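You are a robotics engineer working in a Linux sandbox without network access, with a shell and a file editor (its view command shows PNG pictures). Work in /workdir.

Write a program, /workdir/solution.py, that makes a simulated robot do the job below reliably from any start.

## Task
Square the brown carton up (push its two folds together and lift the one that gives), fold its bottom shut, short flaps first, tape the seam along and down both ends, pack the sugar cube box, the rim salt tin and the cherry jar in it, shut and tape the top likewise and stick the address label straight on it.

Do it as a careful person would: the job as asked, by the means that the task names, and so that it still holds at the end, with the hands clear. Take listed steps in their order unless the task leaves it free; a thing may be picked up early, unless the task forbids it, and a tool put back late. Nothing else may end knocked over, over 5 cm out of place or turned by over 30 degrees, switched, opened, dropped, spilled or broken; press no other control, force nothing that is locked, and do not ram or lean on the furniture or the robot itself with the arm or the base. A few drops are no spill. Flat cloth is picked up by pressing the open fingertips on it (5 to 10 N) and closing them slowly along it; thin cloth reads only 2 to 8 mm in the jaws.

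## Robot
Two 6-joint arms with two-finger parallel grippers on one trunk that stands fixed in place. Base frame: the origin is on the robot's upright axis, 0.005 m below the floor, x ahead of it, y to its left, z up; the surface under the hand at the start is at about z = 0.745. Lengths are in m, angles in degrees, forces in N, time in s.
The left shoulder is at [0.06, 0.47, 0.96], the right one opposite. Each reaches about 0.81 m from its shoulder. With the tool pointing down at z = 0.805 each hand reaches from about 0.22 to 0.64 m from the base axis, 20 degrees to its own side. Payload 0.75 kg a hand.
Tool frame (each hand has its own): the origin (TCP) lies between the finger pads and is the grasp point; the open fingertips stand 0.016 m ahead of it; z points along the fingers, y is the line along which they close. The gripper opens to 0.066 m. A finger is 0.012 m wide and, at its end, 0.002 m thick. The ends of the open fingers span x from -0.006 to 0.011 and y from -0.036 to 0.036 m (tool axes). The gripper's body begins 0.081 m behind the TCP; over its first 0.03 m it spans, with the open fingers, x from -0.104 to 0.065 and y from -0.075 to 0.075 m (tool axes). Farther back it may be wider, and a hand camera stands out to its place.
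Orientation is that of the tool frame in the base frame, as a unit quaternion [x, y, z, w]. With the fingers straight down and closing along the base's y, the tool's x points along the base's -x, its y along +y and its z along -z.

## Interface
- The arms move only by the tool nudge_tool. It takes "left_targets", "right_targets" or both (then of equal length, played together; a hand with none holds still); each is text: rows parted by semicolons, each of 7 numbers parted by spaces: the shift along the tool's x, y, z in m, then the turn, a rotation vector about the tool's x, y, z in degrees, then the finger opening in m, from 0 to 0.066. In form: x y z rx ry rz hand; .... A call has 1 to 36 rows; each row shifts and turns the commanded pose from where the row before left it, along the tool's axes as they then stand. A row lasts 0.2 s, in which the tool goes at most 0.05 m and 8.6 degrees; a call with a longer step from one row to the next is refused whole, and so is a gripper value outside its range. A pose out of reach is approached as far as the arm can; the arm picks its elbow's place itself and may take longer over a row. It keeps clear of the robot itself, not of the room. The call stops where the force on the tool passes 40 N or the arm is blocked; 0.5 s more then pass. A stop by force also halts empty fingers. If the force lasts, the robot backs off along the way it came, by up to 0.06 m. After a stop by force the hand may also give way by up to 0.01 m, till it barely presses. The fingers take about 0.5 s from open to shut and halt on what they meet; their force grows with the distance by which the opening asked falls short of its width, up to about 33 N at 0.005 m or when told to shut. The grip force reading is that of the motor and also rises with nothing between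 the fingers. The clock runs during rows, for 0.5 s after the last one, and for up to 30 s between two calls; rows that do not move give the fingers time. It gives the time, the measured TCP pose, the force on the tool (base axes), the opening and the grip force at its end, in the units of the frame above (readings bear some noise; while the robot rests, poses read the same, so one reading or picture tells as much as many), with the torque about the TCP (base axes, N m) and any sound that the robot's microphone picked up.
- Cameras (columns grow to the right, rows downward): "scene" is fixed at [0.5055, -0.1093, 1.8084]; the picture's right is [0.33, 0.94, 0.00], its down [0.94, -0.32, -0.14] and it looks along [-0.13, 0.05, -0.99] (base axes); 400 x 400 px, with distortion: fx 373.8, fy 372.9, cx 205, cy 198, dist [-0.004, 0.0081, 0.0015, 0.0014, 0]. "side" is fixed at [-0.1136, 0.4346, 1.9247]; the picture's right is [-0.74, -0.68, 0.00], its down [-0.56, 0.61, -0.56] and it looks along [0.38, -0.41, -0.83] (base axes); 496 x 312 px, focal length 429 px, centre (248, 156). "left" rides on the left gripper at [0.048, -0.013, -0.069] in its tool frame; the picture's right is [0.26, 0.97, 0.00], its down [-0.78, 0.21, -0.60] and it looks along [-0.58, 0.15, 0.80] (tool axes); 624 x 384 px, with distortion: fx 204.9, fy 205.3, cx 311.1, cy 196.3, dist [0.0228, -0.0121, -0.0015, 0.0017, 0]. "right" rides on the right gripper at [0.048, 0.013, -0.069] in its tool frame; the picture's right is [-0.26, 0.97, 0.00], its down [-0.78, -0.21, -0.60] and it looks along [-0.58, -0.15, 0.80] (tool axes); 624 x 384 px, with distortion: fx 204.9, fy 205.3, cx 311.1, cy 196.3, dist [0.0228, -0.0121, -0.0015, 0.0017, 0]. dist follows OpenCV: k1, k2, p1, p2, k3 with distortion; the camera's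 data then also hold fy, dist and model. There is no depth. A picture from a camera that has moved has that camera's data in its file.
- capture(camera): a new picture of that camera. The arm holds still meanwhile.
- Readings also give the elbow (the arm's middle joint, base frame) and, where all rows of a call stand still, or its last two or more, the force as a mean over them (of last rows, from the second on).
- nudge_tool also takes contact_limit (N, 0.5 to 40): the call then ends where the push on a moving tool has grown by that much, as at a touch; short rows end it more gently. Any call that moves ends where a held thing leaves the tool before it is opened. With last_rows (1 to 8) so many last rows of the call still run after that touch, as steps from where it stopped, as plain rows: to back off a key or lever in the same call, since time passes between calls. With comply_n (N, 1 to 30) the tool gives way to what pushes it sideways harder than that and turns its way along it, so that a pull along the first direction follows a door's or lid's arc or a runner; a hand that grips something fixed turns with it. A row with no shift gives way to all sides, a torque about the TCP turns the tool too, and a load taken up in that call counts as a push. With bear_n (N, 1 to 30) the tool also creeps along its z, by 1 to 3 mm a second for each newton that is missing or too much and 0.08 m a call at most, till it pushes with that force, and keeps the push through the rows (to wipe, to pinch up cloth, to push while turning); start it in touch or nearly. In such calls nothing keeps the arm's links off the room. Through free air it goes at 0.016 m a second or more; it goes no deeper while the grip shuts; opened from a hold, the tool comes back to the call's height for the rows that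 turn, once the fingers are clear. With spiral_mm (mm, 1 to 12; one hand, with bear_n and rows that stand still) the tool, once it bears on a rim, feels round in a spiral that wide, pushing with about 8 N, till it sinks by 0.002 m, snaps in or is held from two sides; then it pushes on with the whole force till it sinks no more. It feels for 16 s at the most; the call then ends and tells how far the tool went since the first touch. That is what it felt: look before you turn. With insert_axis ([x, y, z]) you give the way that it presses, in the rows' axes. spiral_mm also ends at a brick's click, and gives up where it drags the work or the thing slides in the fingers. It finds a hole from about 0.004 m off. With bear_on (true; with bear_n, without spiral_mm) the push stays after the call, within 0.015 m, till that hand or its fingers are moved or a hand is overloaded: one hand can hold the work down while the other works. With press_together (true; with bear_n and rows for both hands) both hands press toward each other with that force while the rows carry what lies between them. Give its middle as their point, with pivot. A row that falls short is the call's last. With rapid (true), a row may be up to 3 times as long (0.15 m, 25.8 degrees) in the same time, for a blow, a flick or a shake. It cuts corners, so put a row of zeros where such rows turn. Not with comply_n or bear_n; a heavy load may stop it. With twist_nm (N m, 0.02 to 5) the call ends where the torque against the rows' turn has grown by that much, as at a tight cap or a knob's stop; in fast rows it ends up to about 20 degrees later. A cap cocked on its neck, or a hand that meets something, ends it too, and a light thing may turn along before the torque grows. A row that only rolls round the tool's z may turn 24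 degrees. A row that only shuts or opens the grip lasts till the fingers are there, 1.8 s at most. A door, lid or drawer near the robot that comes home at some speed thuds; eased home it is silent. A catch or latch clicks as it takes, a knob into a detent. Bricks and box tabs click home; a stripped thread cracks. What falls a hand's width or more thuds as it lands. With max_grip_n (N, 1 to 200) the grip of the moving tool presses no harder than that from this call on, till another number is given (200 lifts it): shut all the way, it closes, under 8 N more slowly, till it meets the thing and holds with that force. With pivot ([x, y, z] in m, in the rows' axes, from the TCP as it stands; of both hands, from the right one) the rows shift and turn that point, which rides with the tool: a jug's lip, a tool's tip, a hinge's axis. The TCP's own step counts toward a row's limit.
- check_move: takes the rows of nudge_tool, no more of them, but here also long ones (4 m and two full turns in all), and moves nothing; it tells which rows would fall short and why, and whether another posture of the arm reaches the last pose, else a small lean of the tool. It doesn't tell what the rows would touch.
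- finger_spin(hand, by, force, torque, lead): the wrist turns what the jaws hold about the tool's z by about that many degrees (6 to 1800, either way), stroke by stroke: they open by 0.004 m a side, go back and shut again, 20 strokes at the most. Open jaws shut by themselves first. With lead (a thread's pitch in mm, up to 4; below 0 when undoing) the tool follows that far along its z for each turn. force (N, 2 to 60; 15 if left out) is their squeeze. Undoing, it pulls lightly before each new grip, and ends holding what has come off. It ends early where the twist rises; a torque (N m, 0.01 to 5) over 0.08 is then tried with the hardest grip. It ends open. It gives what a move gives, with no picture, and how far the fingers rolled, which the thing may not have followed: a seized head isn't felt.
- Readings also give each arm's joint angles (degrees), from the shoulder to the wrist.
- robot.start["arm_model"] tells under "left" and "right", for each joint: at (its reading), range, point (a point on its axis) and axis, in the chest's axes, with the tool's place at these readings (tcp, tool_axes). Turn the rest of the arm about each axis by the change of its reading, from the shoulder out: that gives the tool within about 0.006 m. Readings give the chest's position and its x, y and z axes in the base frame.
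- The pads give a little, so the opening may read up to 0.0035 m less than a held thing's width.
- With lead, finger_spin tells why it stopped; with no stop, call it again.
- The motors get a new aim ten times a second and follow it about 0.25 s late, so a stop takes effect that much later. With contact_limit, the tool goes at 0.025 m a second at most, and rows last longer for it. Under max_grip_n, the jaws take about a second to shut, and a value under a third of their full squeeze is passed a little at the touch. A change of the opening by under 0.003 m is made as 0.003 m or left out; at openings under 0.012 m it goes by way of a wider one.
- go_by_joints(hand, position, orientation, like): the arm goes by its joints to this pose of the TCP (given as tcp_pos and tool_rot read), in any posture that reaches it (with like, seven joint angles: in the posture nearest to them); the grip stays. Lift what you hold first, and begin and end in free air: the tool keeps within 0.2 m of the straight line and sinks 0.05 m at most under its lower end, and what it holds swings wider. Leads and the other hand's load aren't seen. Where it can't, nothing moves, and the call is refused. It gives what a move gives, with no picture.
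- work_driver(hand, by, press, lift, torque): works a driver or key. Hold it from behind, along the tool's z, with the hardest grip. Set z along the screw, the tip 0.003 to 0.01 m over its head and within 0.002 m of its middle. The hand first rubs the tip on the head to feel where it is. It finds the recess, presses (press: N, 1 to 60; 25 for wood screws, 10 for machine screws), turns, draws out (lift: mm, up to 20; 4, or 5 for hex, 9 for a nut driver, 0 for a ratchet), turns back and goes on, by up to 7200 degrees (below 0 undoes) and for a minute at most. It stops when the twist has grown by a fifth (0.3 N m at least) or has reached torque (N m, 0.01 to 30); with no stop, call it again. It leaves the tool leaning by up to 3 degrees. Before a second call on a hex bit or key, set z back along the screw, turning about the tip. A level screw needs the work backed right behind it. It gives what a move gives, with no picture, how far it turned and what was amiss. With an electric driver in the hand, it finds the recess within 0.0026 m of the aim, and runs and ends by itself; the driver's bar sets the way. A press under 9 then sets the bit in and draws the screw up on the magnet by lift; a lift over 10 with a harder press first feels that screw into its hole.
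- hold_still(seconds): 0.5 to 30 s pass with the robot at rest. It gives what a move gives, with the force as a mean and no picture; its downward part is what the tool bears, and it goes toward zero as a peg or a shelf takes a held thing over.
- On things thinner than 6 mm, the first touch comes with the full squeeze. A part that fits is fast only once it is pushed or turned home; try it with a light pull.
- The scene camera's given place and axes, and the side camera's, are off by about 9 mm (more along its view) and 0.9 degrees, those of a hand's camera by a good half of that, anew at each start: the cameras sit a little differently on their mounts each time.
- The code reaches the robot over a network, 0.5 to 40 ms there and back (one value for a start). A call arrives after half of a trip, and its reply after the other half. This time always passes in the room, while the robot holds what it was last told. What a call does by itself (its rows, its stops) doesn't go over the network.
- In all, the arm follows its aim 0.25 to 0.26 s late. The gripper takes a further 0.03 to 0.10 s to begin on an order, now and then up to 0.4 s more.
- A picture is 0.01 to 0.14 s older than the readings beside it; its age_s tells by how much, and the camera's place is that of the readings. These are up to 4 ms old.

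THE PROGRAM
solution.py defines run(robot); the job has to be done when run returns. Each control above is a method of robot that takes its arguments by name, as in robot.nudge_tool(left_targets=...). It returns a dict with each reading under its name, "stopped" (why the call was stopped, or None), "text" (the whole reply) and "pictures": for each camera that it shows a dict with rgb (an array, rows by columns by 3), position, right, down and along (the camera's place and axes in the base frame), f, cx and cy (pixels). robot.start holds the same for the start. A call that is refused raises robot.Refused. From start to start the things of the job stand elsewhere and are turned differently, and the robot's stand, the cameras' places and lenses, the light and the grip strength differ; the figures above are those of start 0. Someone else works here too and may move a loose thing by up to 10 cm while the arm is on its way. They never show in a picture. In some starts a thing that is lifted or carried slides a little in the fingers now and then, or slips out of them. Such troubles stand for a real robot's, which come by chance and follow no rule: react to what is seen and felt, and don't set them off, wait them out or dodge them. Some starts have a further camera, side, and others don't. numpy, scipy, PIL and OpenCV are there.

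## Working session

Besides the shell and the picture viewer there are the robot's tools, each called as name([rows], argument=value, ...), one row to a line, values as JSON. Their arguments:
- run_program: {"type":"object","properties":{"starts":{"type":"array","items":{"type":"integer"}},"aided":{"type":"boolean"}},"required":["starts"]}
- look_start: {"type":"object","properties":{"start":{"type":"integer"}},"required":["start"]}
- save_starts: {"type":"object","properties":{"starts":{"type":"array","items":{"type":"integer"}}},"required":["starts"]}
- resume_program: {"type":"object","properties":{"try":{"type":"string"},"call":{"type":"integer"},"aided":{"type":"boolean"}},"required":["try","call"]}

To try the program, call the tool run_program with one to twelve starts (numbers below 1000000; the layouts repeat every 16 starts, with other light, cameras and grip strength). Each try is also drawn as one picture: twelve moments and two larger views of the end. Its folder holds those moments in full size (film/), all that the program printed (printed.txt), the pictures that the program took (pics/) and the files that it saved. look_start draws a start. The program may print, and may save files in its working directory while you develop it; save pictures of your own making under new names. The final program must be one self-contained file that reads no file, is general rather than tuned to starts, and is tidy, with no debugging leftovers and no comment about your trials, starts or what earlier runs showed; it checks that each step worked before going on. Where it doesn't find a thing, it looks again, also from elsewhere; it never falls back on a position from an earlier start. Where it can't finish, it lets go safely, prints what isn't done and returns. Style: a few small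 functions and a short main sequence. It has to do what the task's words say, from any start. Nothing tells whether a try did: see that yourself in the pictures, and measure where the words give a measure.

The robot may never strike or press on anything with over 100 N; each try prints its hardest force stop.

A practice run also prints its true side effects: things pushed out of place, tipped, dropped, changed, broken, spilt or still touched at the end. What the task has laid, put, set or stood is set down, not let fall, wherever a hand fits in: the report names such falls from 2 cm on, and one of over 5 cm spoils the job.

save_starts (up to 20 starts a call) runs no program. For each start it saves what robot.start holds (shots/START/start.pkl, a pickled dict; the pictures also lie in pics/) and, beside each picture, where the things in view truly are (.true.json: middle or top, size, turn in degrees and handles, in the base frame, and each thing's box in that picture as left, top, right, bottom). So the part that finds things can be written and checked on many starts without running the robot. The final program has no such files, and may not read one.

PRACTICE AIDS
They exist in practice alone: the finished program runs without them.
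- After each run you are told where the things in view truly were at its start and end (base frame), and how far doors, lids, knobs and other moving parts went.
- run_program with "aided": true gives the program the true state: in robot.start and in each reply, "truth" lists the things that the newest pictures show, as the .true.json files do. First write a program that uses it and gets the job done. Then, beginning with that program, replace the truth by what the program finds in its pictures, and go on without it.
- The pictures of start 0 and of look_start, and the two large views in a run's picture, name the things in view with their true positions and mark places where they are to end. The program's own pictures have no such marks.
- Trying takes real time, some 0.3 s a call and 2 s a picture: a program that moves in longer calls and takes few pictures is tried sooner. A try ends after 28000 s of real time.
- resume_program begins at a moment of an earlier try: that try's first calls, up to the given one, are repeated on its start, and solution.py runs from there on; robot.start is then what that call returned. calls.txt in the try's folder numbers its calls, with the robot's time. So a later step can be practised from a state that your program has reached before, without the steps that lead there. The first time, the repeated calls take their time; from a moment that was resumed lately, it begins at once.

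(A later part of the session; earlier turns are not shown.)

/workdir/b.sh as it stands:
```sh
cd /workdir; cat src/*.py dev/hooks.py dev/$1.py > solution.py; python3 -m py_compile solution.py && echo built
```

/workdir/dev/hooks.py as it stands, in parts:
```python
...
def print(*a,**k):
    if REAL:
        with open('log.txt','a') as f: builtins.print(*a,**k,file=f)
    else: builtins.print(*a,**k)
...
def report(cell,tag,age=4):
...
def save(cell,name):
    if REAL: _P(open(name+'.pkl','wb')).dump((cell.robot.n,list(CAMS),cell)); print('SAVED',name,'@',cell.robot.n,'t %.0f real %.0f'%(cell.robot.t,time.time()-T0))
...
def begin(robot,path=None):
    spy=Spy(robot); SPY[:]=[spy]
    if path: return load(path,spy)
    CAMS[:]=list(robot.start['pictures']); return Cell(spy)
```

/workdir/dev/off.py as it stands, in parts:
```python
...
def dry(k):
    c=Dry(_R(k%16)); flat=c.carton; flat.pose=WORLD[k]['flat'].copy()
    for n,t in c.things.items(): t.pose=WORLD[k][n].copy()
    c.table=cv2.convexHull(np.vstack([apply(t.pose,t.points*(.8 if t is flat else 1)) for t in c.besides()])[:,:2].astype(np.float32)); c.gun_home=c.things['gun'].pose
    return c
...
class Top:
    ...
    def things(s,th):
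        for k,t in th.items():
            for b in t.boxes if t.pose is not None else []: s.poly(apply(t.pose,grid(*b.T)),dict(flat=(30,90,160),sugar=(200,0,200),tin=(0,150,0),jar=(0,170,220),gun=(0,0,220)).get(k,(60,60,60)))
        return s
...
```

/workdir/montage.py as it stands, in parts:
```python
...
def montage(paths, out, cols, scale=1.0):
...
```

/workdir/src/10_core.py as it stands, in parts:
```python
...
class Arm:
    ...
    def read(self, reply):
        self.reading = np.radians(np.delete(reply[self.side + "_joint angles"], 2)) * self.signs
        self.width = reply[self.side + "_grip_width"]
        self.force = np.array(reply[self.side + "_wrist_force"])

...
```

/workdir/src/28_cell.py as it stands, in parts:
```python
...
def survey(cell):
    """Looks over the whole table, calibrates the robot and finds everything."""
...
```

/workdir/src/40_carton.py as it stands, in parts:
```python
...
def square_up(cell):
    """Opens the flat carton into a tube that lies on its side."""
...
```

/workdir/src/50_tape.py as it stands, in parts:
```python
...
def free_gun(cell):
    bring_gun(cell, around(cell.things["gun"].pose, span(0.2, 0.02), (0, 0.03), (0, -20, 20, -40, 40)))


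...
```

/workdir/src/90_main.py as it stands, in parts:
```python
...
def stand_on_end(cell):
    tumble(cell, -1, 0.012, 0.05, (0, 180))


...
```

```bash
cd /workdir && cat src/40_carton.py src/45_flaps.py
```

```text
# ---------------------------------------------------------------- squaring and turning the carton

def at_left_fold(flat, x, angle, dip, z=0.0075, lean=0):
    return flat @ shift(*((x, -0.109, z) + 0.239 * heading(90, -angle))) @ turn(Y, -lean) @ tips((0, 0, 0), -90, dip)


def at_right_fold(flat, x, angle, dip, reach=0.167):
    return flat @ tips((x, -0.109, 0.002) + reach * heading(-90, -angle), 90, dip)


def meet_folds(rig, flat, x, dip, lean, gap):
    """Sets the left fingers down at a gap from the flat carton's left fold, and has the right ones push it there."""
    left, right = rig.arms
    left.grip, right.grip = 0.03 - 0.0008 * lean, 0.05
    stops = [at_left_fold(flat @ shift(y=gap + more), x, 0, dip, z, lean) for more, z in ((0.005, 0.02), (0.005, 0), (0, 0), (0, 0))]
    meets = [at_right_fold(flat @ shift(0, y, z), x, 0, slope, 0.178)
             for y, z, slope in ((-0.02, 0.02, 80), (-0.02, 0, 80), (gap - 0.015, 0, 80), (gap, 0, 80))]
    rig.enter({left: stops, right: meets})
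    rig.move({left: stops[1:], right: meets[1:]}, step=0.007)


def slide_flat(rig, flat, end, x, dip, lean, gap):
    """Slides the flat carton over the table, held lightly by its folds."""
    rig.fill(apply(flat.pose @ shift(y=gap - AMPLE), flat.points[flat.points[:, 1] > 0]))
    meet_folds(rig, flat.pose, x, dip, lean, gap)
    holds = (flat.pose @ shift(y=gap), dip, lean), (end, 80, 0)
    rig.move({rig.left: [at_left_fold(pose, x, 0, dip, 0.001, lean) for pose, dip, lean in holds],
              rig.right: [at_right_fold(pose, x, 0.5, 78, 0.17) for pose, _, _ in holds]}, step=0.006, degrees=2)
    rig.move({rig.right: [at_right_fold(end, x, 0.5, 80, 0.195)]}, step=0.006)


def lift_fold(rig, flat, x, dip, squeeze):
    """Pushes the flat carton's folds together and lifts the right one."""
    rig.fill(apply(flat, grid((-0.13, 0.13), (-0.2, -0.1, 0, 0.05), (0.01, 0.06))))
    meet_folds(rig, flat, x, dip, 0, 0)
    rig.move({rig.right: [at_right_fold(flat, x, angle, max(55, 66 - 1.4 * angle), np.interp(angle, (20, 50), (0.164 - squeeze, 0.167)))
                          for angle in range(0, 51, 5)]}, step=0.006)


def bend_square(rig, flat, x):
    """Takes the half open carton to a place and bends it past square there, so that it springs back square."""
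    left, right = rig.arms
    rig.fill(apply(flat, grid((-UNFOLDED, 0, UNFOLDED), (-LONG, 0, LONG), (0, 0.06, 0.17))))
    rig.stand(apply(flat, ring(0.07, 0, count=4)))
    rig.move({left: [at_left_fold(flat, x, 0, dip, z) for dip, z in ((65, 0.003), (60, 0.007), (54, 0.012))],
              right: [at_right_fold(flat, x, angle, dip) for angle, dip in ((50, 55), (65, 45), (80, 45))]}, step=0.008)
    angles = (6, 12, 24, 36, 48, 60, 70, 70, 70, 55, 40, 25, 10, 2)
    rig.move({left: [at_left_fold(flat, x, angle, np.interp(angle, (2, 20, 50), (54, 35, 15))) for angle in angles],
              right: [at_right_fold(flat, x, 80, np.interp(angle, (0, 40), (45, 15))) for angle in np.maximum.accumulate(angles)]})
    rig.move({right: [at_right_fold(flat, x, angle, 15, 0.17) for angle in (70, 60)]})
    rig.move({left: [left.aim @ shift(z=-0.04)]})


def lay_out(cell):
    """Brings the flat carton to where both hands have room to open it."""
    flat = cell.locate(cell.carton)
    places = [flat.pose, *work_places(flat, (5, 15, -5))]
    end, *_ = choose(cell, lift_fold, itertools.product(places, (0, -0.025), [80], [0]), cell.besides(flat))
    if end is not flat.pose:
        holds = itertools.product((0, 0.025, 0.05, 0.08), (0, 15, 28), (80, 68, 98), (0, -0.035, 0.035))
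        perform(cell, slide_flat, [(flat, end, *hold[::-1]) for hold in holds], cell.besides(flat))
        flat.pose = end
        cell.locate(flat)


def square_up(cell):
    """Opens the flat carton into a tube that lies on its side."""
    lay_out(cell)
    flat = cell.carton
    _, x, dip, _ = choose(cell, lift_fold, itertools.product([flat.pose], (0, -0.025, 0.025), (80, 70), [0]), cell.besides(flat))

    def bend_it(rig, end):
        rig.enter({rig.left: [at_left_fold(flat.pose, x, 0, dip)], rig.right: [at_right_fold(flat.pose, x, 50, 55)]})
        bend_square(rig, end, x)

    end, = choose(cell, bend_it, zip(work_places(flat, (5, 15, -5))), cell.besides(flat))
    lift_fold(cell, flat.pose, x, dip, 0)
    peek(cell, "lifted", *cell.arms)
    bend_square(cell, end, x)
    tube = cell.locate(Carton(end @ turn(Z, -90), 90, UNFOLDED, UNFOLDED), flat)
    require(tube is not flat and abs(tube.skew) < 15, "the carton did not open")


def on_end_wall(frame, side, y, z, roll, lean, depth):
    """A hand with both fingertips on the near (side -1) or far end wall, leaning as far as its roll lets it."""
    pose = frame @ tips([side * (LONG - depth), y, z], 90 + 90 * side, 0, roll)
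    return pose @ turn(Y, -lean * pose[2, 0], (0, 0, 0.016))


def carry(rig, carton, frames, y, z, rolls, leans, depth):
    """Squeezes the carton between both hands and takes its middle, at first level, through these frames."""
    for frame in frames[1:]:
        rig.fill(apply(frame @ inverse(frames[0]) @ carton.pose, carton.points))
    frames = [(frames[0], -0.022), *((frame, depth) for frame in frames), (frames[-1], -0.025)]
    routes = {}
    for arm, side, roll, lean in zip(rig.arms, (-1, 1), rolls, leans):
        arm.grip = 0.06
        routes[arm] = [on_end_wall(frame, side, y, z, roll, lean, deep) for frame, deep in frames]
    rig.enter(routes)
    for part in (slice(1, 2), slice(2, -1), slice(-1, None)):
        rig.move({arm: route[part] for arm, route in routes.items()}, step=0.007, degrees=3.5)


def roll_over(rig, carton, goal, y, z, rolls, high):
    """Lifts the carton, rolls it a quarter turn and sets it down as `goal`."""
    rig.stand(apply(goal.pose, goal.corners * 0.6))
    frames = []
    rolling = [(goal.pose, roll, 0.02) for roll in np.linspace(0, goal.roll - carton.roll, 10)]
    for pose, roll, lift in [(carton.pose, 0, 0), (carton.pose, 0, high), (goal.pose, 0, high), *rolling, (*rolling[-1][:2], -0.001)]:
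        frames.append(pose @ shift(z=Carton(None, carton.roll + roll, *carton.ends).stance[2, 3] + lift) @ turn(X, roll))
    carry(rig, carton, frames, y, z, rolls, (10, 10), 0.005)


def slide(rig, carton, end, leans):
    """Slides the standing carton over the table between both hands."""
    frames = [between(carton.pose, end, share) @ carton.stance for share in np.linspace(0, 1, 5)]
    carry(rig, carton, frames, 0, np.clip(0.11 - carton.stance[2, 3], -0.03, 0.035), (0, 0), leans, 0.001)


def work_places(carton, yaws):
    """Places for the carton between the two arms, the handiest first."""
    return around(place(0.38, -0.18, carton.pose[2, 3], yaws[0]), np.arange(-0.06, 0.13, 0.02), span(0.125, 0.025), np.subtract(yaws, yaws[0]))


def tumble(cell, way, y, z, rolls):
    """Rolls the carton a quarter turn one way or the other, holding it at (y, z) from its middle."""
    carton = cell.carton
    options = ((carton, Carton(pose, carton.roll + 90 * way, *carton.ends), way * y, z, pair, high)
               for pose in work_places(carton, (-72, -82, -62, -92, -102)) for pair in itertools.product(rolls, rolls) for high in (0.02, 0.09))
    _, goal, *_ = perform(cell, roll_over, options, cell.besides(carton))
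    require(cell.locate(goal, carton) is goal, "the carton did not roll over")


# ---------------------------------------------------------------- folding the flaps

def on_flap(inward, angle, reach, along, gap):
    """A point a gap outside the flap that folds along `inward`, when that is folded by an angle."""
    cos, sin = np.cos(np.radians(angle)), np.sin(np.radians(angle))
    hinge = -inward * (0.122, 0.087, 0) + Z * (0.056 if inward[1] else 0.0515) + along * np.abs(np.cross(Z, inward))
    return hinge + reach * (sin * inward + cos * Z) + gap * (sin * Z - cos * inward)


def crease_short_flaps(rig, frame):
    """Folds both short flaps in beyond level, so that they spring back only part of the way."""
    left, right = rig.arms
    left.grip = right.grip = 0.0
    stages = [(0, 0.03), *((angle, 0) for angle in (*range(0, 111, 10), 110, 110, 100, 85, 70, 55))]
    routes = {left: [frame @ tips(on_flap(X, angle, 0.064, 0, gap + 0.003), 0, np.interp(angle, (0, 90), (35, 55)))
                     for angle, gap in stages],
              right: [frame @ tips(on_flap(-X, angle, np.interp(angle, (0, 60), (0.07, 0.061)), 0,
                                           gap + np.interp(angle, (0, 90), (0.012, 0.003))), 0, 90) for angle, gap in stages]}
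    rig.enter(routes)
    rig.move(routes, step=0.012)
    rig.move({left: [shift(z=0.01) @ left.aim @ shift(z=-0.06)], right: [shift(z=0.07) @ right.aim]}, step=0.02)


def fold_long_flaps(rig, frame):
    """Folds the long flaps over the short ones, which the right hand holds down meanwhile. The left hand stays on them."""
    left, right = rig.arms
    height = frame[2, 3] + 0.19
    pinch = [frame @ shift(x, 0.087, 0.056) @ turn(X, angle) @ tips([0, 0, 0.06], 0, 12)
             for x, angle in ((-0.17, 0), *((-0.09, angle) for angle in range(0, 71, 10)))]
    wedge = [frame @ shift(x, y, z) @ turn(X, tilt) @ tips([0, 0, 0], 0, 62, -90) @ shift(y=0.034)
             for x, y, z, tilt in ((0.08, 0.01, 0.2, 20), (0.075, 0.01, 0.1, 30), (0.056, 0.026, 0.055, 35), (0.056, 0.026, 0.048, 35))]
    front = [frame @ tips(on_flap(Y, angle, np.interp(angle, (40, 70), (0.071, 0.062)), np.interp(angle, (70, 80), (-0.07, 0.05)), gap),
                          90, np.interp(angle, (0, 60, 80, 90), (45, 60, 60, 80)))
             for angle, gap in ((0, 0.04), *((angle, 0.002) for angle in range(0, 91, 10)))]
    back = [frame @ tips(on_flap(-Y, angle, 0.065, -0.048, gap), -28, 40) @ shift(y=-0.034)
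            for angle, gap in ((25, 0.03), *((angle, 0.004) for angle in range(30, 91, 10)))]
    left.grip, right.grip = 0.05, OPEN
    rig.enter({left: pinch}, height - 0.09)
    rig.move({left: pinch[1:2]})
    rig.jaws(left, 0)
    rig.holds(left, 0.0005, 0.008, "flap")
    peek(rig, "pinch %.4f" % left.width, left)
    rig.enter({right: wedge}, height)
    rig.move({right: wedge})
    peek(rig, "wedge", right)
    rig.move({left: pinch[1:7]}, step=0.008, degrees=4)
    peek(rig, "roll", left)
    rig.move({right: [frame @ shift(0, -0.03, 0.06) @ inverse(frame) @ right.aim, wedge[0]]})
    rig.move({left: pinch[7:]}, step=0.008, degrees=4)
    right.grip = 0.03
    rig.enter({right: front}, height)
    rig.move({right: front})
    peek(rig, "front", left, right)
    rig.jaws(left, 0.02)
    rig.move({left: [left.aim @ shift(z=-0.07)]})
    left.grip = OPEN
    rig.enter({left: back}, height)
    rig.move({left: back})
    rig.bear(left, 8)
    rig.rise(right)


def bring_carton(cell, yaws, work):
    """Slides the carton to the handiest place at one of these angles where there is room for some work on it."""
    carton = cell.carton

    def make_room(rig, end, leans):
        rig.stand(apply(end, carton.corners * 0.6))
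        slide(rig, carton, end, leans)
        work(rig, carton.at(end))

    end, leans = choose(cell, make_room, itertools.product(work_places(carton, yaws), [(25, 38)]), cell.besides(carton))
    slide(cell, carton, end, leans)
    carton.pose = end
    return cell.locate(carton)


def seal(cell):
    """Shuts and tapes the carton's upper end."""
    def close(rig, carton):
        run_tape(hold_shut(rig, carton), carton.frame, 106, 50)

    def hold_shut(rig, carton):
        crease_short_flaps(rig, carton.frame)
        fold_long_flaps(rig, carton.frame)
        rig.right.load = 0.42, np.c_[apply(inverse(GUN_HANG), GUN_BALLS[:, :3]), GUN_BALLS[:, 3]]
        return rig

    carton, gun = bring_carton(cell, (-42, -52, -32, -62), close), cell.things["gun"]
    save(cell, "placed%d" % (carton.ends[0] < 0.1))
    shut_and_tape(cell)


def shut_and_tape(cell):
    carton, gun = cell.carton, cell.things["gun"]
    crease_short_flaps(cell, carton.frame)
    fold_long_flaps(cell, carton.frame)
    carton = cell.locate(Carton(carton.pose, 0, carton.ends[0], SHUT), arms=[cell.right])
    save(cell, "shut%d" % (carton.ends[0] < 0.1))
    tape(cell)


def tape(cell):
    carton, gun = cell.carton, cell.things["gun"]
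    take_gun(cell, gun)
    perform(cell, run_tape, itertools.product([carton.frame], (118, 106), (0, 50)), cell.besides(carton, gun))
    cell.rise(cell.left)
    lay_gun(cell, gun)
    cell.locate(carton)
```

```bash
cd /workdir && cat src/50_tape.py src/60_pack.py src/70_label.py src/90_main.py; cat tmp/p.py; cat dev/off.py
```

```text
# ---------------------------------------------------------------- the tape gun

GUN_GRASP = tips([-0.034, -0.019, 0.0186], 0, 56, 180)
GUN_HANG = turn(Y, -21, (-0.033, 0, 0.022)) @ GUN_GRASP
GUN_BALLS = np.array([(0.01, 0, 0.029, 0), (-0.14, -0.019, 0.029, 0.018), (-0.1, -0.019, 0.029, 0.018), (0.11, -0.025, 0.029, 0.028),
                      (0.14, -0.051, 0.012, 0.013), (0.14, -0.051, 0.046, 0.013),
                      *((*point, 0.031) for point in ring(0.027, 0.029, 0.033, 0.008, 6))])
ROLLER, ON_WALL, ON_TOP = shift(0.14, -0.051, 0.029), LONG + 0.0125, SHUT + 0.012


def shove_gun(rig, gun, end, roll):
    """Slides the tape gun over the table by its handle."""
    right, grasp = rig.right, tips([-0.052, -0.019, 0.018], 0, 90, roll)
    rig.stand(apply(end, [(0.033, 0.008, 0), (-0.06, 0, 0)]))
    rig.fill(apply(end, gun.points))
    right.grip = 0.05
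    rig.enter({right: [shift(z=0.15) @ gun.pose @ grasp, gun.pose @ grasp, end @ grasp]})
    rig.confirm(right, gun)
    rig.move({right: [gun.pose @ shift(z=0.05) @ grasp, gun.pose @ grasp]})
    rig.jaws(right, 0)
    rig.holds(right, 0.015, 0.028, gun.name)
    rig.move({right: [between(gun.pose, end, share) @ grasp for share in (0.5, 1)]}, step=0.008, degrees=2)
    rig.jaws(right, 0.05)
    rig.move({right: [shift(z=0.15) @ end @ grasp]}, step=0.02)


def take_gun(rig, gun):
    """Lifts the tape gun by its handle. It swings down in the fingers until it rests against the hand."""
    right = rig.right
    right.grip = 0.045
    rig.enter({right: [gun.pose @ shift(-0.03, 0, 0.15) @ GUN_GRASP, gun.pose @ GUN_GRASP]})
    rig.confirm(right, gun)
    rig.move({right: [gun.pose @ shift(z=0.07) @ GUN_GRASP, gun.pose @ GUN_GRASP]})
    rig.jaws(right, 0)
    rig.holds(right, 0.015, 0.028, gun.name)
    right.load = 0.42, np.c_[apply(inverse(GUN_HANG), GUN_BALLS[:, :3]), GUN_BALLS[:, 3]]
    rig.move({right: [gun.pose @ shift(z=0.09) @ GUN_GRASP]}, step=0.008)
    rig.holds(right, 0.015, 0.028, gun.name)


def lay_gun(rig, gun):
    right = rig.right
    rig.enter({right: [gun.pose @ shift(z=0.22) @ GUN_GRASP, gun.pose @ GUN_GRASP]})
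    rig.move({right: [gun.pose @ shift(z=0.09) @ GUN_GRASP]}, step=0.02)
    rig.move({right: [gun.pose @ GUN_GRASP]}, step=0.006)
    right.load = NO_LOAD
    rig.jaws(right, 0.045)
    rig.move({right: [gun.pose @ shift(z=0.1) @ GUN_GRASP]}, step=0.02)


def bring_gun(cell, ends):
    """Slides the tape gun to the first of these places where the hand can take it."""
    gun = cell.things["gun"]

    def free_the_gun(rig, end, roll):
        if not np.allclose(end, gun.pose):
            shove_gun(rig, gun, end, roll)
        take_gun(rig, gun.at(end))

    end, roll = choose(cell, free_the_gun, itertools.product(ends, [0]), cell.besides(gun))
    if not np.allclose(end, gun.pose):
        shove_gun(cell, gun, end, roll)
        gun.pose = end
        cell.confirm(cell.right, gun)


def free_gun(cell):
    bring_gun(cell, around(cell.things["gun"].pose, span(0.2, 0.02), (0, 0.03), (0, -20, 20, -40, 40)))


def roller_at(frame, x, z, angle, push_x=0.0, push_z=0.0):
    """The hand's pose that has the gun's roller at (x, z) of the carton with its handle at an angle from the way it goes,
    allowing for how the grip gives under the roller's push."""
    handle = -heading(0, angle)
    roller = shift(x, 0, z)
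    roller[:3, :3] = np.column_stack([-handle, np.cross(Y, handle), -Y])
    hand, push = roller @ inverse(ROLLER) @ GUN_HANG, np.array([push_x, 0, push_z])
    pads = apply(hand, (0, 0, 0.012))
    return frame @ shift(*0.002 * push) @ turn(hand[:3, 0], 20 * np.cross(roller[:3, 3] - pads, push) @ hand[:3, 0], pads) @ hand


def run_tape(rig, frame, angle, aside):
    """Rolls tape up the far end wall, along the seam and down the near one, and cuts it, while the left hand holds the carton."""
    left, right = rig.arms
    strokes = [[roller_at(frame, *stage) for stage in stroke] for stroke in (
        [(0.16, 0.12, 100), (0.155, 0.012, angle), (ON_WALL, 0.012, angle)],
        [(ON_WALL, 0.012, angle, -4.5), (ON_WALL, 0.048, angle, -4.5), (ON_WALL, ON_TOP, angle - 8, -3),
         (0.095, ON_TOP, 84, 0, -7), (0.06, ON_TOP, 80, 0, -7)],
        [(-0.122, ON_TOP, 80, 0, -7), (-0.122, ON_TOP, 78), (-0.13, ON_TOP, 45), (-0.141, 0.064, 25), (-0.142, 0.04, 22),
         (-ON_WALL, 0.04, 22, 4.5), (-ON_WALL, 0.015, 22, 4.5)],
        [(-0.142, 0.015, 40), (-0.15, 0, 65), (-0.165, -0.015, 75)])]
    away = frame @ shift(*-0.075 * heading(-aside)) @ inverse(frame) @ strokes[-1][-1]
    rig.enter({right: sum(strokes, [])})
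    rig.move({right: strokes[0]})
    rig.bear(left, 18)
    rig.move({right: strokes[1]}, step=0.005, degrees=2.5)
    peek(rig, "far", left, right)
    rig.bear(left, 0)
    left.grip, beside = 0.0, frame @ tips([-0.03, 0.066, 0.06], -35, 32, -30)
    rig.move({left: [shift(z=0.025) @ left.aim, shift(z=0.02) @ beside, beside]})
    rig.bear(left, 22)
    rig.move({right: strokes[2]}, step=0.005, degrees=2.5)
    peek(rig, "near", left, right)
    rig.move({right: [*strokes[3], away, shift(z=0.12) @ away]}, step=0.006, degrees=3)
    rig.bear(left, 0)
    rig.move({left: [shift(z=0.05) @ beside]})
    peek(rig, "cut")


# ---------------------------------------------------------------- the goods

SLOTS = {"sugar": (0.001, 76, (0, 180)), "tin": (-0.081, 115, (0,)), "jar": (0.082, 115, (180,))}


def reach_good(rig, side, good, grasp, then=()):
    arm = rig.arms[side]
    arm.grip = OPEN
    rig.enter({arm: [good.pose @ grasp @ shift(z=-0.1), good.pose @ grasp, *then]})
    rig.confirm(arm, good)
    rig.move({arm: [good.pose @ grasp @ shift(z=-0.06), good.pose @ grasp]})


def move_good(rig, side, good, grasp, end, height):
    """Picks a good up, carries it at some height and sets it down."""
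    arm, width = rig.arms[side], 2 * good.boxes[0, 1, 1]
    rig.stand([end[:3, 3]])

    def route():
        inward = 0.2 * (height - 0.085) * unit((arm.shoulder - good.pose[:3, 3]) * (1, 1, 0))
        return [pose @ grasp for pose in (shift(z=0.085) @ good.pose, shift(*inward + height * Z) @ good.pose, shift(z=height) @ end, end)]

    reach_good(rig, side, good, grasp, route())
    rig.jaws(arm, 0, 14)
    arm.grip = width
    arm.load = 0.1, np.c_[apply(inverse(grasp), line(*(good.boxes[0, :, 0] - good.boxes[0, :, 1]), 0, 0.025, 3)[[1, 0, 2]]), [0.02] * 3]
    for pose in route():
        rig.holds(arm, width - 0.008, width + 0.006, good.name)
        arm.grip = 0 if isinstance(rig, Cell) else width
        rig.move({arm: [pose]}, step=0.012, degrees=4)
    arm.load = NO_LOAD
    rig.jaws(arm, width + 0.01)
    rig.move({arm: [shift(z=height) @ arm.aim]}, step=0.015)


def grasps(good, dips):
    yaws = (0, 180) if len(good.yaws) > 1 else range(0, 360, 30)
    return [(yaw, tips((0, 0, good.boxes[0, 1, 2] / 2 - 0.008), yaw, dip)) for dip in dips for yaw in yaws]


def set_aside(cell, name, zone):
    """Moves a good, with either hand, to a place off a zone from where the right hand can pack it."""
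    good, dip = cell.things[name], SLOTS[name][1]
    things = [*cell.besides(good), zone]

    def ways(end):
        turns = (0, 180) if len(good.yaws) > 1 else (0, -40, 40)
        return [(side, good, grasp, end @ turn(Z, yaw), 0.085)
                for _, grasp in grasps(good, (90, 75, 62)) for side in (0, 1) for yaw in turns]

    def hand_over(rig, end):
        rig.fill(apply(end, good.points))
        rig.stand([end[:3, 3]])
        pickups = [(1, good.at(end), grasp) for _, grasp in grasps(good, [dip])]
        rig.leave(rehearse(cell, reach_good, pickups, cell.besides(good), rig.least)[1])
        rig.leave(rehearse(cell, move_good, ways(end), cell.besides(good), rig.least)[1])

    middle = place(0.3, 0.03, good.pose[2, 3], 90 * (len(good.yaws) > 1))
    end, = choose(cell, hand_over, zip(around(middle, span(0.15, 0.03), span(0.09, 0.03), (0, -35, 35)[:len(good.yaws)])), things)
    perform(cell, move_good, ways(end), cell.besides(good))
    good.pose = end


def pack(cell, name):
    """Puts a good in its place on the carton's floor."""
    good, (x, dip, facings) = cell.things[name], SLOTS[name]
    carton = cell.locate(cell.carton)
    walls = Thing("walls", None, [np.sort(np.array(box) * (side, side, 1), 0) for side in (-1, 1) for box in (
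        [(0.122, -WIDE, 0), (LONG, WIDE, 0.196)], [(-LONG, 0.087, 0), (LONG, WIDE, 0.2)])], None).at(carton.pose)

    def ways():
        return [(1, good, grasp, carton.pose @ place(x, 0, 0.009, facing - yaw), 0.23)
                for yaw, grasp in grasps(good, [dip]) for facing in facings]

    try:
        choose(cell, move_good, ways(), [*cell.besides(good, carton), walls])
    except Failed:
        set_aside(cell, name, carton)
    perform(cell, move_good, ways(), [*cell.besides(good, carton), walls])
    del cell.things[name]


# ---------------------------------------------------------------- the label

LABEL = shift(-0.01, 0.044, SHUT)


def stick_label(rig, feeder, frame, roll):
    """Peels the label off its feeder with the left hand, and dabs it down on the carton with the right."""
    left, right = rig.arms
    pinch, spot = tips([-0.04, 0, 0.073], 0, 20, roll), frame @ LABEL
    lay = [spot @ tips([x, 0, z], 0, 20, roll) for x, z in ((-0.02, 0.1), (-0.02, 0.055), (-0.034, 0.03), (-0.039, 0.012))]

    def dab(x):
        press = spot @ tips([x, 0, 0], 180, 80)
        rig.move({right: [shift(z=0.015) @ right.aim, shift(z=0.015) @ press, press]}, step=0.008)
        rig.bear(right, 8)
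        rig.bear(right, 0)

    left.grip, right.grip = OPEN, 0.04
    rig.enter({left: [feeder.pose @ tips([-0.06, 0, 0.19], 0, 55, roll), feeder.pose @ pinch, *lay]})
    rig.confirm(left, feeder)
    left.grip = 0.024
    rig.move({left: [feeder.pose @ shift(z=0.03) @ pinch @ shift(z=-0.05), feeder.pose @ pinch @ shift(z=-0.04), feeder.pose @ pinch]}, step=0.008)
    rig.jaws(left, 0)
    rig.move({left: [feeder.pose @ shift(x, 0, z) @ pinch for x, z in ((0, 0.015), (-0.02, 0.03), (-0.03, 0.08), (-0.03, 0.14))]}, step=0.006)
    rig.enter({right: [spot @ tips([x, 0, z], 180, 80) for x, z in ((0.09, 0.06), (0.047, 0), (-0.05, 0))]})
    rig.move({left: lay[:1]}, step=0.02)
    rig.move({left: lay[1:]}, step=0.006)
    for x in (0.047, 0.033, 0.019):
        dab(x)
    rig.jaws(left, 0.012)
    rig.move({left: [spot @ tips([x, 0, z], 0, 20, roll) for x, z in ((-0.08, 0.014), (-0.16, 0.05))]}, step=0.007)
    for x in (0.005, -0.009, -0.023, -0.037, -0.051):
        dab(x)
    rig.rise(left, right)


def label(cell):
    feeder, carton = cell.things["feeder"], cell.carton
    perform(cell, stick_label, [(feeder, carton.frame, roll) for roll in (90, -90)], cell.besides(feeder, carton))


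# ---------------------------------------------------------------- the job

def stand_on_end(cell):
    tumble(cell, -1, 0.012, 0.05, (0, 180))


def lay_on_side(cell):
    def lift(rig, carton):
        roll_over(rig, carton, Carton(carton.pose, -90, *carton.ends), -0.05, 0.012, (90, -90), 0.02)

    bring_carton(cell, (-72, -82, -92), lift)
    tumble(cell, -1, 0.05, 0.012, (90, -90))


def stand_upright(cell):
    tumble(cell, -1, 0.038, 0.035, (90, -90))
    cell.carton = Carton(cell.carton.pose, 0, SHUT, UNFOLDED)
exec(open('dev/off.py').read())
for k in map(int,sys.argv[1:]):
    print('\n==',k,end=' '); c=dry(k)
    try:
        free_gun(c); square_up(c); stand_on_end(c); print('\n  ',end=''); seal(c); lay_on_side(c); stand_upright(c); print('\n  ',end='')
        for n in SLOTS: pack(c,n)
        print('\n  ',end=''); seal(c); label(c)
    except Failed as e: print('FAILED',e,[f.name for f in traceback.extract_tb(e.__traceback__)][1:])
import os; os.environ["OMP_NUM_THREADS"]="1"; os.environ["OPENBLAS_NUM_THREADS"]="1"
import sys,pickle,glob
for f in sorted(glob.glob('/workdir/src/*.py'))+['/workdir/dev/hooks.py']: exec(compile(open(f).read(),f,'exec'))
sys.path.insert(0,'/workdir')
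from montage import montage
class _R:
    Refused=KeyError; n=0; T={}; H=[]
    def __init__(s,k=4): s.start=pickle.load(open('/workdir/shots/%d/start.pkl'%k,'rb'))
WORLD=pickle.load(open('/workdir/dev/world.pkl','rb'))
class Dry(Cell):
    def play(s,paths,**o):
        for a,p in paths.items(): s.jump(a,p[-1])
    def jump(s,a,q): a.goal=a.reading=q-a.offset; return True
    def wait(s): pass
    def confirm(s,*a): pass
    def holds(s,*a): pass
    def locate(s,*shapes,arms=None):
        s.watch(arms or s.arms,apply(shapes[0].pose,shapes[0].corners.mean(0)),0.32); s.carton=shapes[0]; return s.carton
def dry(k):
    c=Dry(_R(k%16)); flat=c.carton; flat.pose=WORLD[k]['flat'].copy()
    for n,t in c.things.items(): t.pose=WORLD[k][n].copy()
    c.table=cv2.convexHull(np.vstack([apply(t.pose,t.points*(.8 if t is flat else 1)) for t in c.besides()])[:,:2].astype(np.float32)); c.gun_home=c.things['gun'].pose
    return c
def views_of(run,cell,ns=None):
    f=open('/workdir/runs/%s/views.pkl'%run,'rb'); out=[]; cams={c.name:c for c in cell.cameras.values()}
    while True:
        try: n,name,reading,pose,png=pickle.load(f)
        except EOFError: return out
        if ns is None or n in ns:
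            rgb=cv2.imdecode(png,1); v=View(cams[name],rgb); v.rgb,v.reading,v.n=rgb,reading,n; v.pose=pose; out.append(v)
def rectify(v,T,xr,yr,res=.001):
    xs=np.arange(*xr,res); ys=np.arange(*yr,res)[::-1]; G=np.stack(np.meshgrid(xs,ys),-1); uv=v.project(apply(T,np.dstack([G,0*G[...,0]]))).astype(np.float32)
    im=cv2.remap(v.rgb[...,::-1].copy(),uv[...,0],uv[...,1],cv2.INTER_CUBIC)
    for x in np.arange(np.ceil(xr[0]/.02),xr[1]/.02):
        for y in np.arange(np.ceil(yr[0]/.02),yr[1]/.02): cv2.drawMarker(im,(int(round((x*.02-xr[0])/res)),int(round((ys[0]-y*.02)/res))),(255,0,0),cv2.MARKER_CROSS,11 if x==y==0 else 3)
    return im
def cropat(v,p,r,size=120,pts=None):
    u=v.project(np.array([p]))[0]; k=r*v.camera.focal[0]/np.linalg.norm(p-v.pose[:3,3])*(1+.5*np.sum(((u-v.camera.centre)/v.camera.focal)**2)); s=size/2/k
    M=np.array([[s,0,size/2-s*u[0]],[0,s,size/2-s*u[1]]]); im=cv2.warpAffine(v.rgb[...,::-1].copy(),M,(size,size),flags=cv2.INTER_CUBIC)
    if pts is not None:
        for q in v.project(pts): cv2.circle(im,tuple((M@np.r_[q,1]).round().clip(-999,999).astype(int)),1,(255,0,0),-1)
    return im
class Top:
    def __init__(s,k=240,txt=''):
        s.k=k; s.im=np.full((int(k*.95),int(k*1.3),3),255,np.uint8); s.poly(np.array([[0,-.65,0],[.18,-.65,0],[.18,.65,0],[0,.65,0]]),(150,150,150))
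        for x in np.arange(0,1,.1):
            for y in np.arange(-.8,.5,.1): cv2.circle(s.im,tuple(s.px(np.array([[x,y]]))[0]),int(abs(y)<.01),(120,120,120),-1)
        for y in (-.47,.47): cv2.circle(s.im,tuple(s.px(np.array([[.06,y]]))[0]),4,(0,0,0),-1)
        cv2.putText(s.im,txt,(2,12),0,.45,(0,0,0)); cv2.rectangle(s.im,(0,0),s.im.shape[1::-1],(0,0,0))
    def px(s,p): return np.c_[(.48-p[:,1])*s.k,(.95-p[:,0])*s.k].round().astype(np.int32)
    def poly(s,p,c): cv2.polylines(s.im,[cv2.convexHull(s.px(p))],True,c,1,cv2.LINE_AA)
    def things(s,th):
        for k,t in th.items():
            for b in t.boxes if t.pose is not None else []: s.poly(apply(t.pose,grid(*b.T)),dict(flat=(30,90,160),sugar=(200,0,200),tin=(0,150,0),jar=(0,170,220),gun=(0,0,220)).get(k,(60,60,60)))
        return s
def why(cell,motion,option,things):
    names=['base']+[t.name.split()[-1] for t in things for b in t.boxes]; worst={}
    class W(Rehearsal):
        def leave(s,room): s.k=getattr(s,'k','joint'); worst[s.k]=min(worst.get(s.k,1),room); s.k='joint'
        def stand(s,p): s.k='table'; super().stand(p)
        def fill(s,points,radii=0.):
            out=np.abs(points@s.frames[:,:3,:3].transpose(0,2,1)+s.frames[:,None,:3,3])-s.halves; d=np.linalg.norm(np.maximum(out,0),axis=2)+np.minimum(out.max(2),0)-radii
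            for n,row in zip(names,d): j=row.argmin(); s.k=n+('/r%d'%(radii[j]*1e3) if np.ndim(radii) else '/box'); s.leave(row[j])
    try: motion(W(cell,things,-1),*option)
    except Failed as e: worst[str(e)]=-1
    return ' '.join('%s=%d'%(k,v*1e3) for k,v in sorted(worst.items(),key=lambda kv:kv[1]) if v<AMPLE-.001)
def choose(cell,motion,options,things):
    t=time.time(); options,o2=itertools.tee(options)
    try: o=_choose(cell,motion,options,things)
    except Failed: o=next(o2); print('NO',motion.__name__,fmt(o),why(cell,motion,o,things)); raise
    print('%s %.0fs'%(motion.__name__,time.time()-t),fmt(o).replace('carton',''),why(cell,motion,o,things),end='; '); return o

def survey_of(run):
    k=int(run.split('start')[1]); c=Cell(_R(k))
    if run[:3]=='056':
        ds,T=pickle.load(open('/workdir/runs/%s/views.pkl'%run,'rb')); cams={a and a.side:k for a,k in c.cameras.items()}; vs=[]
        for d in ds: v=View(cams[d['arm']],d['rgb']); v.rgb=d['rgb']; v.reading=d.get('reading'); v.settle(); vs.append(v)
        return c,vs
    vs=views_of(run,c,range(38)); [v.settle() for v in vs]; return c,vs
```

```bash
cd /workdir && cat dev/hooks.py dev/r1.py; cat montage.py; ls runs | tail -8; ls shots | head -30; cat shots/0/pics/*scene*.true.json | head -80
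```

```text
# ================= DEV HOOKS
import pickle, os, sys, traceback, time, builtins
np.set_printoptions(precision=3, suppress=True, linewidth=220)
REAL='/runs/' in os.getcwd()
def print(*a,**k):
    if REAL:
        with open('log.txt','a') as f: builtins.print(*a,**k,file=f)
    else: builtins.print(*a,**k)
class Spy:
    def __init__(s, robot): s.r=robot; s.start=robot.start; s.Refused=robot.Refused; s.n=0; s.H=[]; s.T={}; s.seen(robot.start); s.t=0
    def seen(s,o):
        for t in o.get('truth') or []: s.T[t['name']]=dict(t,n=s.n)
    def __getattr__(s,name):
        f=getattr(s.r,name)
        def call(**kw):
            try: o=f(**kw)
            except s.Refused as e: s.refused=getattr(s.__dict__,'refused',0)+1; raise
            s.n+=1; s.seen(o); s.H+=['%d:'%s.n+l[7:11] for l in o['text'].split('\n') if l.startswith('heard')]; s.t=o.get('time_s',s.t)
            ex=[l for l in o['text'].split('\n') if not l.startswith(('left_','right_','chest','time_s','taken','left joints','right joints','stops so','stopped in','heard: rip','heard: snap'))]
            if ex or o['stopped']: print('  #%d'%s.n,name,o['stopped'],' | '.join(ex)[:260])
            return o
        return call
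def fmt(o):
    if isinstance(o,Thing): return o.name.split()[-1]+fmt(o.pose)
    if isinstance(o,np.ndarray) and o.shape==(4,4): return '(%.3f %.3f %.0f)'%(o[0,3],o[1,3],yaw_of(o))
    if isinstance(o,(tuple,list)): return '['+' '.join(map(fmt,o))+']'
    return '%.3g'%o if isinstance(o,(float,np.floating)) else getattr(o,'__name__',str(o))
def show(rig,*arms,tag=''):
    for a in arms: print('#%d %s %s at'%(rig.robot.n,tag,a.side[0]),a.pose[:3,3],'err',((a.pose-a.aim)[:3,3]*1e3).round(1),'w %.4f'%a.width)
_choose=choose
def choose(cell,motion,options,things):
    t=time.time(); o=_choose(cell,motion,options,things); r=Rehearsal(cell,things,-1); motion(r,*o)
    print(' plan %s %.0fs room %.0f'%(motion.__name__,time.time()-t,r.room*1e3),fmt(o)); return o
def true_frame(T,age=99999,now=0):
    g=lambda n:(lambda t:t if t and now-t['n']<age else None)(T.get('brown carton '+n if n else 'brown carton'))
    th=[g(n)['now'] for n in('left wall','right wall') if g(n)]+[180-g(n)['now'] for n in ['back wall'] if g(n)]; th=np.radians(th[0]) if th else np.pi/2
    w=np.array([np.cos(th),np.sin(th),0]); n=np.array([np.sin(th),-np.cos(th),0])
    M={'front':(-.085*w-.002*Y,-Y,.0555),'back':(.085*w+.002*Y,Y,.0555),'left':(-.12*X-.002*n,-n,.0515),'right':(.12*X+.002*n,n,.0515)}; a=[];b=[]
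    for k,(p,o,h) in M.items():
        t=g('' if k=='front' else k+' wall')
        if t: a.append(p); b.append(t['centre'])
        for e,s in(('bottom',1),('top',-1)):
            t=g('%s %s flap'%(k,e))
            if t: a.append(p+s*h*Z); b.append(t['pivot'])
    if len(a)<3: return None,0,''
    a,b=np.array(a),np.array(b); R_=Rotation.align_vectors(b-b.mean(0),a-a.mean(0))[0].as_matrix(); K=shift(*(b.mean(0)-R_@a.mean(0))); K[:3,:3]=R_
    fl=' | '.join(' '.join('%d'%g('%s %s flap'%(k,e))['now'] if g('%s %s flap'%(k,e)) else '?' for k in('left','right','front','back')) for e in('bottom','top'))
    return K,np.degrees(th),fl
def report(cell,tag,age=4):
    r=cell.robot; K,th,fl=true_frame(r.T,age,r.n); c=cell.carton; txt=''
    if K is not None:
        if isinstance(c,Carton):
            E=inverse(c.pose)@K; d=E[:3,3]-c.stance[:3,3]; txt='err %s yaw %.1f roll %.0f tilt %.1f'%((d*1e3).round(),yaw_of(E),np.degrees(np.arctan2(E[2,1],E[2,2])),np.degrees(E[2,0]))
        else:
            t=r.T['brown carton']; txt='err %s yaw %.1f'%(((apply(inverse(c.pose),t['centre'])-[0,0,.002])*1e3).round(),t['yaw']+90-yaw_of(c.pose))
        txt+=' th %.0f fl %s'%(th,fl)
    print('#%d'%r.n,tag,txt,*r.H); r.H=[]
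def peek(cell,tag='',*arms):
    if REAL and isinstance(cell,Cell):
        cell.robot.capture(camera='side' if 'side' in CAMS else 'scene'); report(cell,'  '+tag+' '+' '.join(a.side[0]+str((((inverse(cell.carton.pose)@a.pose)-(inverse(cell.carton.pose)@a.aim))[:3,3]*1e3).round()) for a in arms),1)
CAMS=[]; HITS=[]
_fit=fit_carton
def fit_carton(v,c): o=_fit(v,c); HITS.append(int(o[2])); return o
_locate=Cell.locate
def locate(cell,*shapes,**k):
    HITS.clear(); was=shapes[0].pose
    try: return _locate(cell,*shapes,**k)
    finally: report(cell,'LOC %s moved %s skew %.0f hits %s'%(fmt(cell.carton.pose),fmt(inverse(was)@cell.carton.pose),getattr(cell.carton,'skew',0),HITS))
Cell.locate=locate
_search=search
def search(*a): o=_search(*a); search.score=o[1]; return o
_spot=Thing.spot
TRUE={'flat carton':('brown carton',90),'label feeder':('address label',90),'tape gun':('red tape gun',0),'leaflet':('leaflet',90)}
def spot(s,views,near,reach):
    ok=_spot(s,views,near,reach); n,dy=TRUE.get(s.name,(s.name,0)); t=SPY[0].T.get(n) if SPY else None
    print('  spot',s.name.split()[-1],'%.2f'%search.score,fmt(s.pose) if ok else 'NO',*([((s.pose[:2,3]-t['centre'][:2])*1e3).round(),'%.0f'%wrap(yaw_of(s.pose)-t['yaw']-dy) if len(s.yaws)>1 else ''] if t and ok else []),end=';' if reach>.21 else '\n'); return ok
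Thing.spot=spot; SPY=[]
_look=Camera.look
def look(s,robot):
    rgb=robot.capture(camera=s.name)['pictures'][s.name]['rgb']; v=View(s,rgb)
    if REAL:
        with open('views.pkl','ab') as f: pickle.dump((robot.n,s.name,v.reading,v.pose,cv2.imencode('.png',rgb)[1]),f)
    return v
Camera.look=look
class _P(pickle.Pickler):
    def persistent_id(s,o): return o.__name__ if isinstance(o,type) and o in (Cell,Arm,Camera,Thing,Carton) else 'robot' if isinstance(o,Spy) else None
class _U(pickle.Unpickler):
    def persistent_load(s,n): return globals().get(n)
def save(cell,name):
    if REAL: _P(open(name+'.pkl','wb')).dump((cell.robot.n,list(CAMS),cell)); print('SAVED',name,'@',cell.robot.n,'t %.0f real %.0f'%(cell.robot.t,time.time()-T0))
def load(path,robot=None):
    n,cams,cell=_U(open('/workdir/runs/'+path+'.pkl','rb')).load(); CAMS[:]=cams; cell.robot=robot
    if robot: robot.n=n
    fresh={t.name:t for t in known_things().values()}
    for t in cell.besides():
        if t.name in fresh: t.marks,t.boxes=fresh[t.name].marks,fresh[t.name].boxes
    return cell
T0=time.time()
def begin(robot,path=None):
    spy=Spy(robot); SPY[:]=[spy]
    if path: return load(path,spy)
    CAMS[:]=list(robot.start['pictures']); return Cell(spy)
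def run(robot):
    cell=begin(robot)
    try:
        survey(cell); print(); report(cell,'flat',99); save(cell,'surveyed')
        free_gun(cell); square_up(cell); save(cell,'lying')
        tumble(cell,-1,.012,.05,(0,180)); save(cell,'up')
    except Failed as e: print('FAILED',e,[f.name for f in traceback.extract_tb(e.__traceback__)])
import sys, cv2, numpy as np
def montage(paths, out, cols, scale=1.0):
    ims=[cv2.imread(p) if isinstance(p,str) else p for p in paths]
    ims=[cv2.resize(i,None,fx=scale,fy=scale,interpolation=cv2.INTER_CUBIC) for i in ims]
    h=max(i.shape[0] for i in ims); w=max(i.shape[1] for i in ims)
    rows=(len(ims)+cols-1)//cols
    M=np.zeros((rows*h,cols*w,3),np.uint8)
    for k,i in enumerate(ims):
        r,c=divmod(k,cols); M[r*h:r*h+i.shape[0],c*w:c*w+i.shape[1]]=i
    cv2.imwrite(out,M)
if __name__=='__main__':
    montage(sys.argv[4:],sys.argv[1],int(sys.argv[2]),float(sys.argv[3]))
055_start4
056_start4
056_start5
056_start6
056_start9
057_start0
057_start11
057_start9
0
1
10
11
12
13
14
15
2
20
21
3
4
5
6
7
8
9
{"time_s": 0.0, "things": [{"name": "brown carton", "centre": [0.407, -0.194, 0.746], "size": [0.24, 0.111, 0.004], "yaw": -92.0, "tilt": 0, "foot_top_z": [0.745, 0.748]}, {"name": "sugar cube box", "centre": [0.505, -0.037, 0.762], "size": [0.09, 0.05, 0.034], "yaw": -11.0, "tilt": 0, "foot_top_z": [0.745, 0.779], "box": [213, 215, 237, 250]}, {"name": "brown carton inside", "top": [0.357, -0.192, 0.833], "size": [0.228, 0.158], "yaw": -92.0}, {"name": "rim salt tin", "centre": [0.382, 0.242, 0.762], "size": [0.054, 0.054, 0.034], "yaw": -99.0, "tilt": 0, "foot_top_z": [0.745, 0.779], "box": [294, 149, 313, 170]}, {"name": "cherry jar", "centre": [0.388, -0.016, 0.775], "size": [0.05, 0.048, 0.06], "yaw": -57.0, "tilt": 0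, "foot_top_z": [0.745, 0.805], "box": [208, 181, 227, 200]}, {"name": "address label", "centre": [0.491, 0.12, 0.82], "size": [0.076, 0.114, 0.0], "yaw": -92.0, "tilt": 0, "foot_top_z": [0.819, 0.821], "box": [260, 185, 301, 232]}, {"name": "label feeder", "centre": [0.517, 0.12, 0.782], "size": [0.12, 0.118, 0.075], "yaw": -92.0, "tilt": 0, "foot_top_z": [0.745, 0.82], "box": [252, 190, 312, 245]}, {"name": "brown carton left bottom flap", "centre": [0.314, -0.155, 0.753], "handles": [[0.278, -0.181, 0.754]], "moves": "turns", "axis": [-0.04, -1.0, 0.03], "pivot": [0.357, -0.157, 0.753], "now": 0.0, "shut_open": [90.0, 0.0], "box": [135, 161, 194, 206]}, {"name": "brown carton left wall", "centre": [0.408, -0.159, 0.753], "moves": "turns", "axis": [-1.0, 0.04, 0.0], "pivot": [0.405, -0.244, 0.755], "now": 2.0, "shut_open": [90.0, 0.0], "box": [138, 189, 207, 242]}, {"name": "brown carton front bottom flap", "centre": [0.308, -0.19, 0.746], "handles": [[0.275, -0.15, 0.746]], "moves": "turns", "axis": [0.04, 1.0, 0.0], "pivot": [0.351, -0.192, 0.746], "now": 0.0, "shut_open": [90.0, 0.0], "box": [133, 161, 186, 205]}, {"name": "brown carton back bottom flap", "centre": [0.301, -0.36, 0.756], "handles": [[0.264, -0.397, 0.756]], "moves": "turns", "axis": [-0.04, -1.0, 0.0], "pivot": [0.344, -0.362, 0.756], "now": 0.0, "shut_open": [90.0, 0.0], "box": [47, 191, 136, 230]}, {"name": "brown carton back wall", "centre": [0.4, -0.364, 0.756], "moves": "turns", "axis": [-1.0, 0.04, 0.0], "pivot": [0.394, -0.484, 0.754], "now": 178.0, "shut_open": [90.0, 0.0], "box": [54, 205, 148, 269]}, {"name": "brown carton left top flap", "centre": [0.503, -0.163, 0.753], "handles": [[0.538, -0.165, 0.753]], "moves": "turns", "axis": [0.04, 1.0, -0.03], "pivot": [0.46, -0.161, 0.753], "now":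 0.0, "shut_open": [90.0, 0.0], "box": [148, 225, 214, 271]}, {"name": "brown carton front top flap", "centre": [0.506, -0.199, 0.746], "handles": [[0.54, -0.2, 0.746]], "moves": "turns", "axis": [-0.04, -1.0, 0.0], "pivot": [0.463, -0.197, 0.746], "now": 0.0, "shut_open": [90.0, 0.0], "box": [148, 243, 215, 274]}, {"name": "brown carton back top flap", "centre": [0.498, -0.368, 0.756], "handles": [[0.533, -0.37, 0.756]], "moves": "turns", "axis": [0.04, 1.0, 0.0], "pivot": [0.455, -0.366, 0.756], "now": 0.0, "shut_open": [90.0, 0.0], "box": [65, 244, 156, 299]}]}
```

View /workdir/start0/pics/000_scene.png

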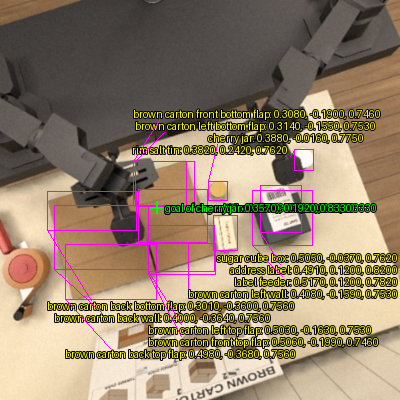

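```bash
cd /workdir && cat > dev/r1.py <<'E'
def run(robot):
    cell=begin(robot)
    try:
        survey(cell); print(); report(cell,'flat',99); save(cell,'surveyed')
        free_gun(cell); square_up(cell); save(cell,'lying')
        stand_on_end(cell); save(cell,'up')
    except Failed as e: print('FAILED',e,[f.name for f in traceback.extract_tb(e.__traceback__)])
E
sh b.sh r1; cat > tmp/w.py <<'E'
exec(open('dev/off.py').read())
montage([Top(240,str(k)).things({'flat':c.carton,**c.things}).im for k in range(16) for c in [dry(k)]],'tmp/w.png',4)
E
python3 tmp/w.py
```

```text
built
```

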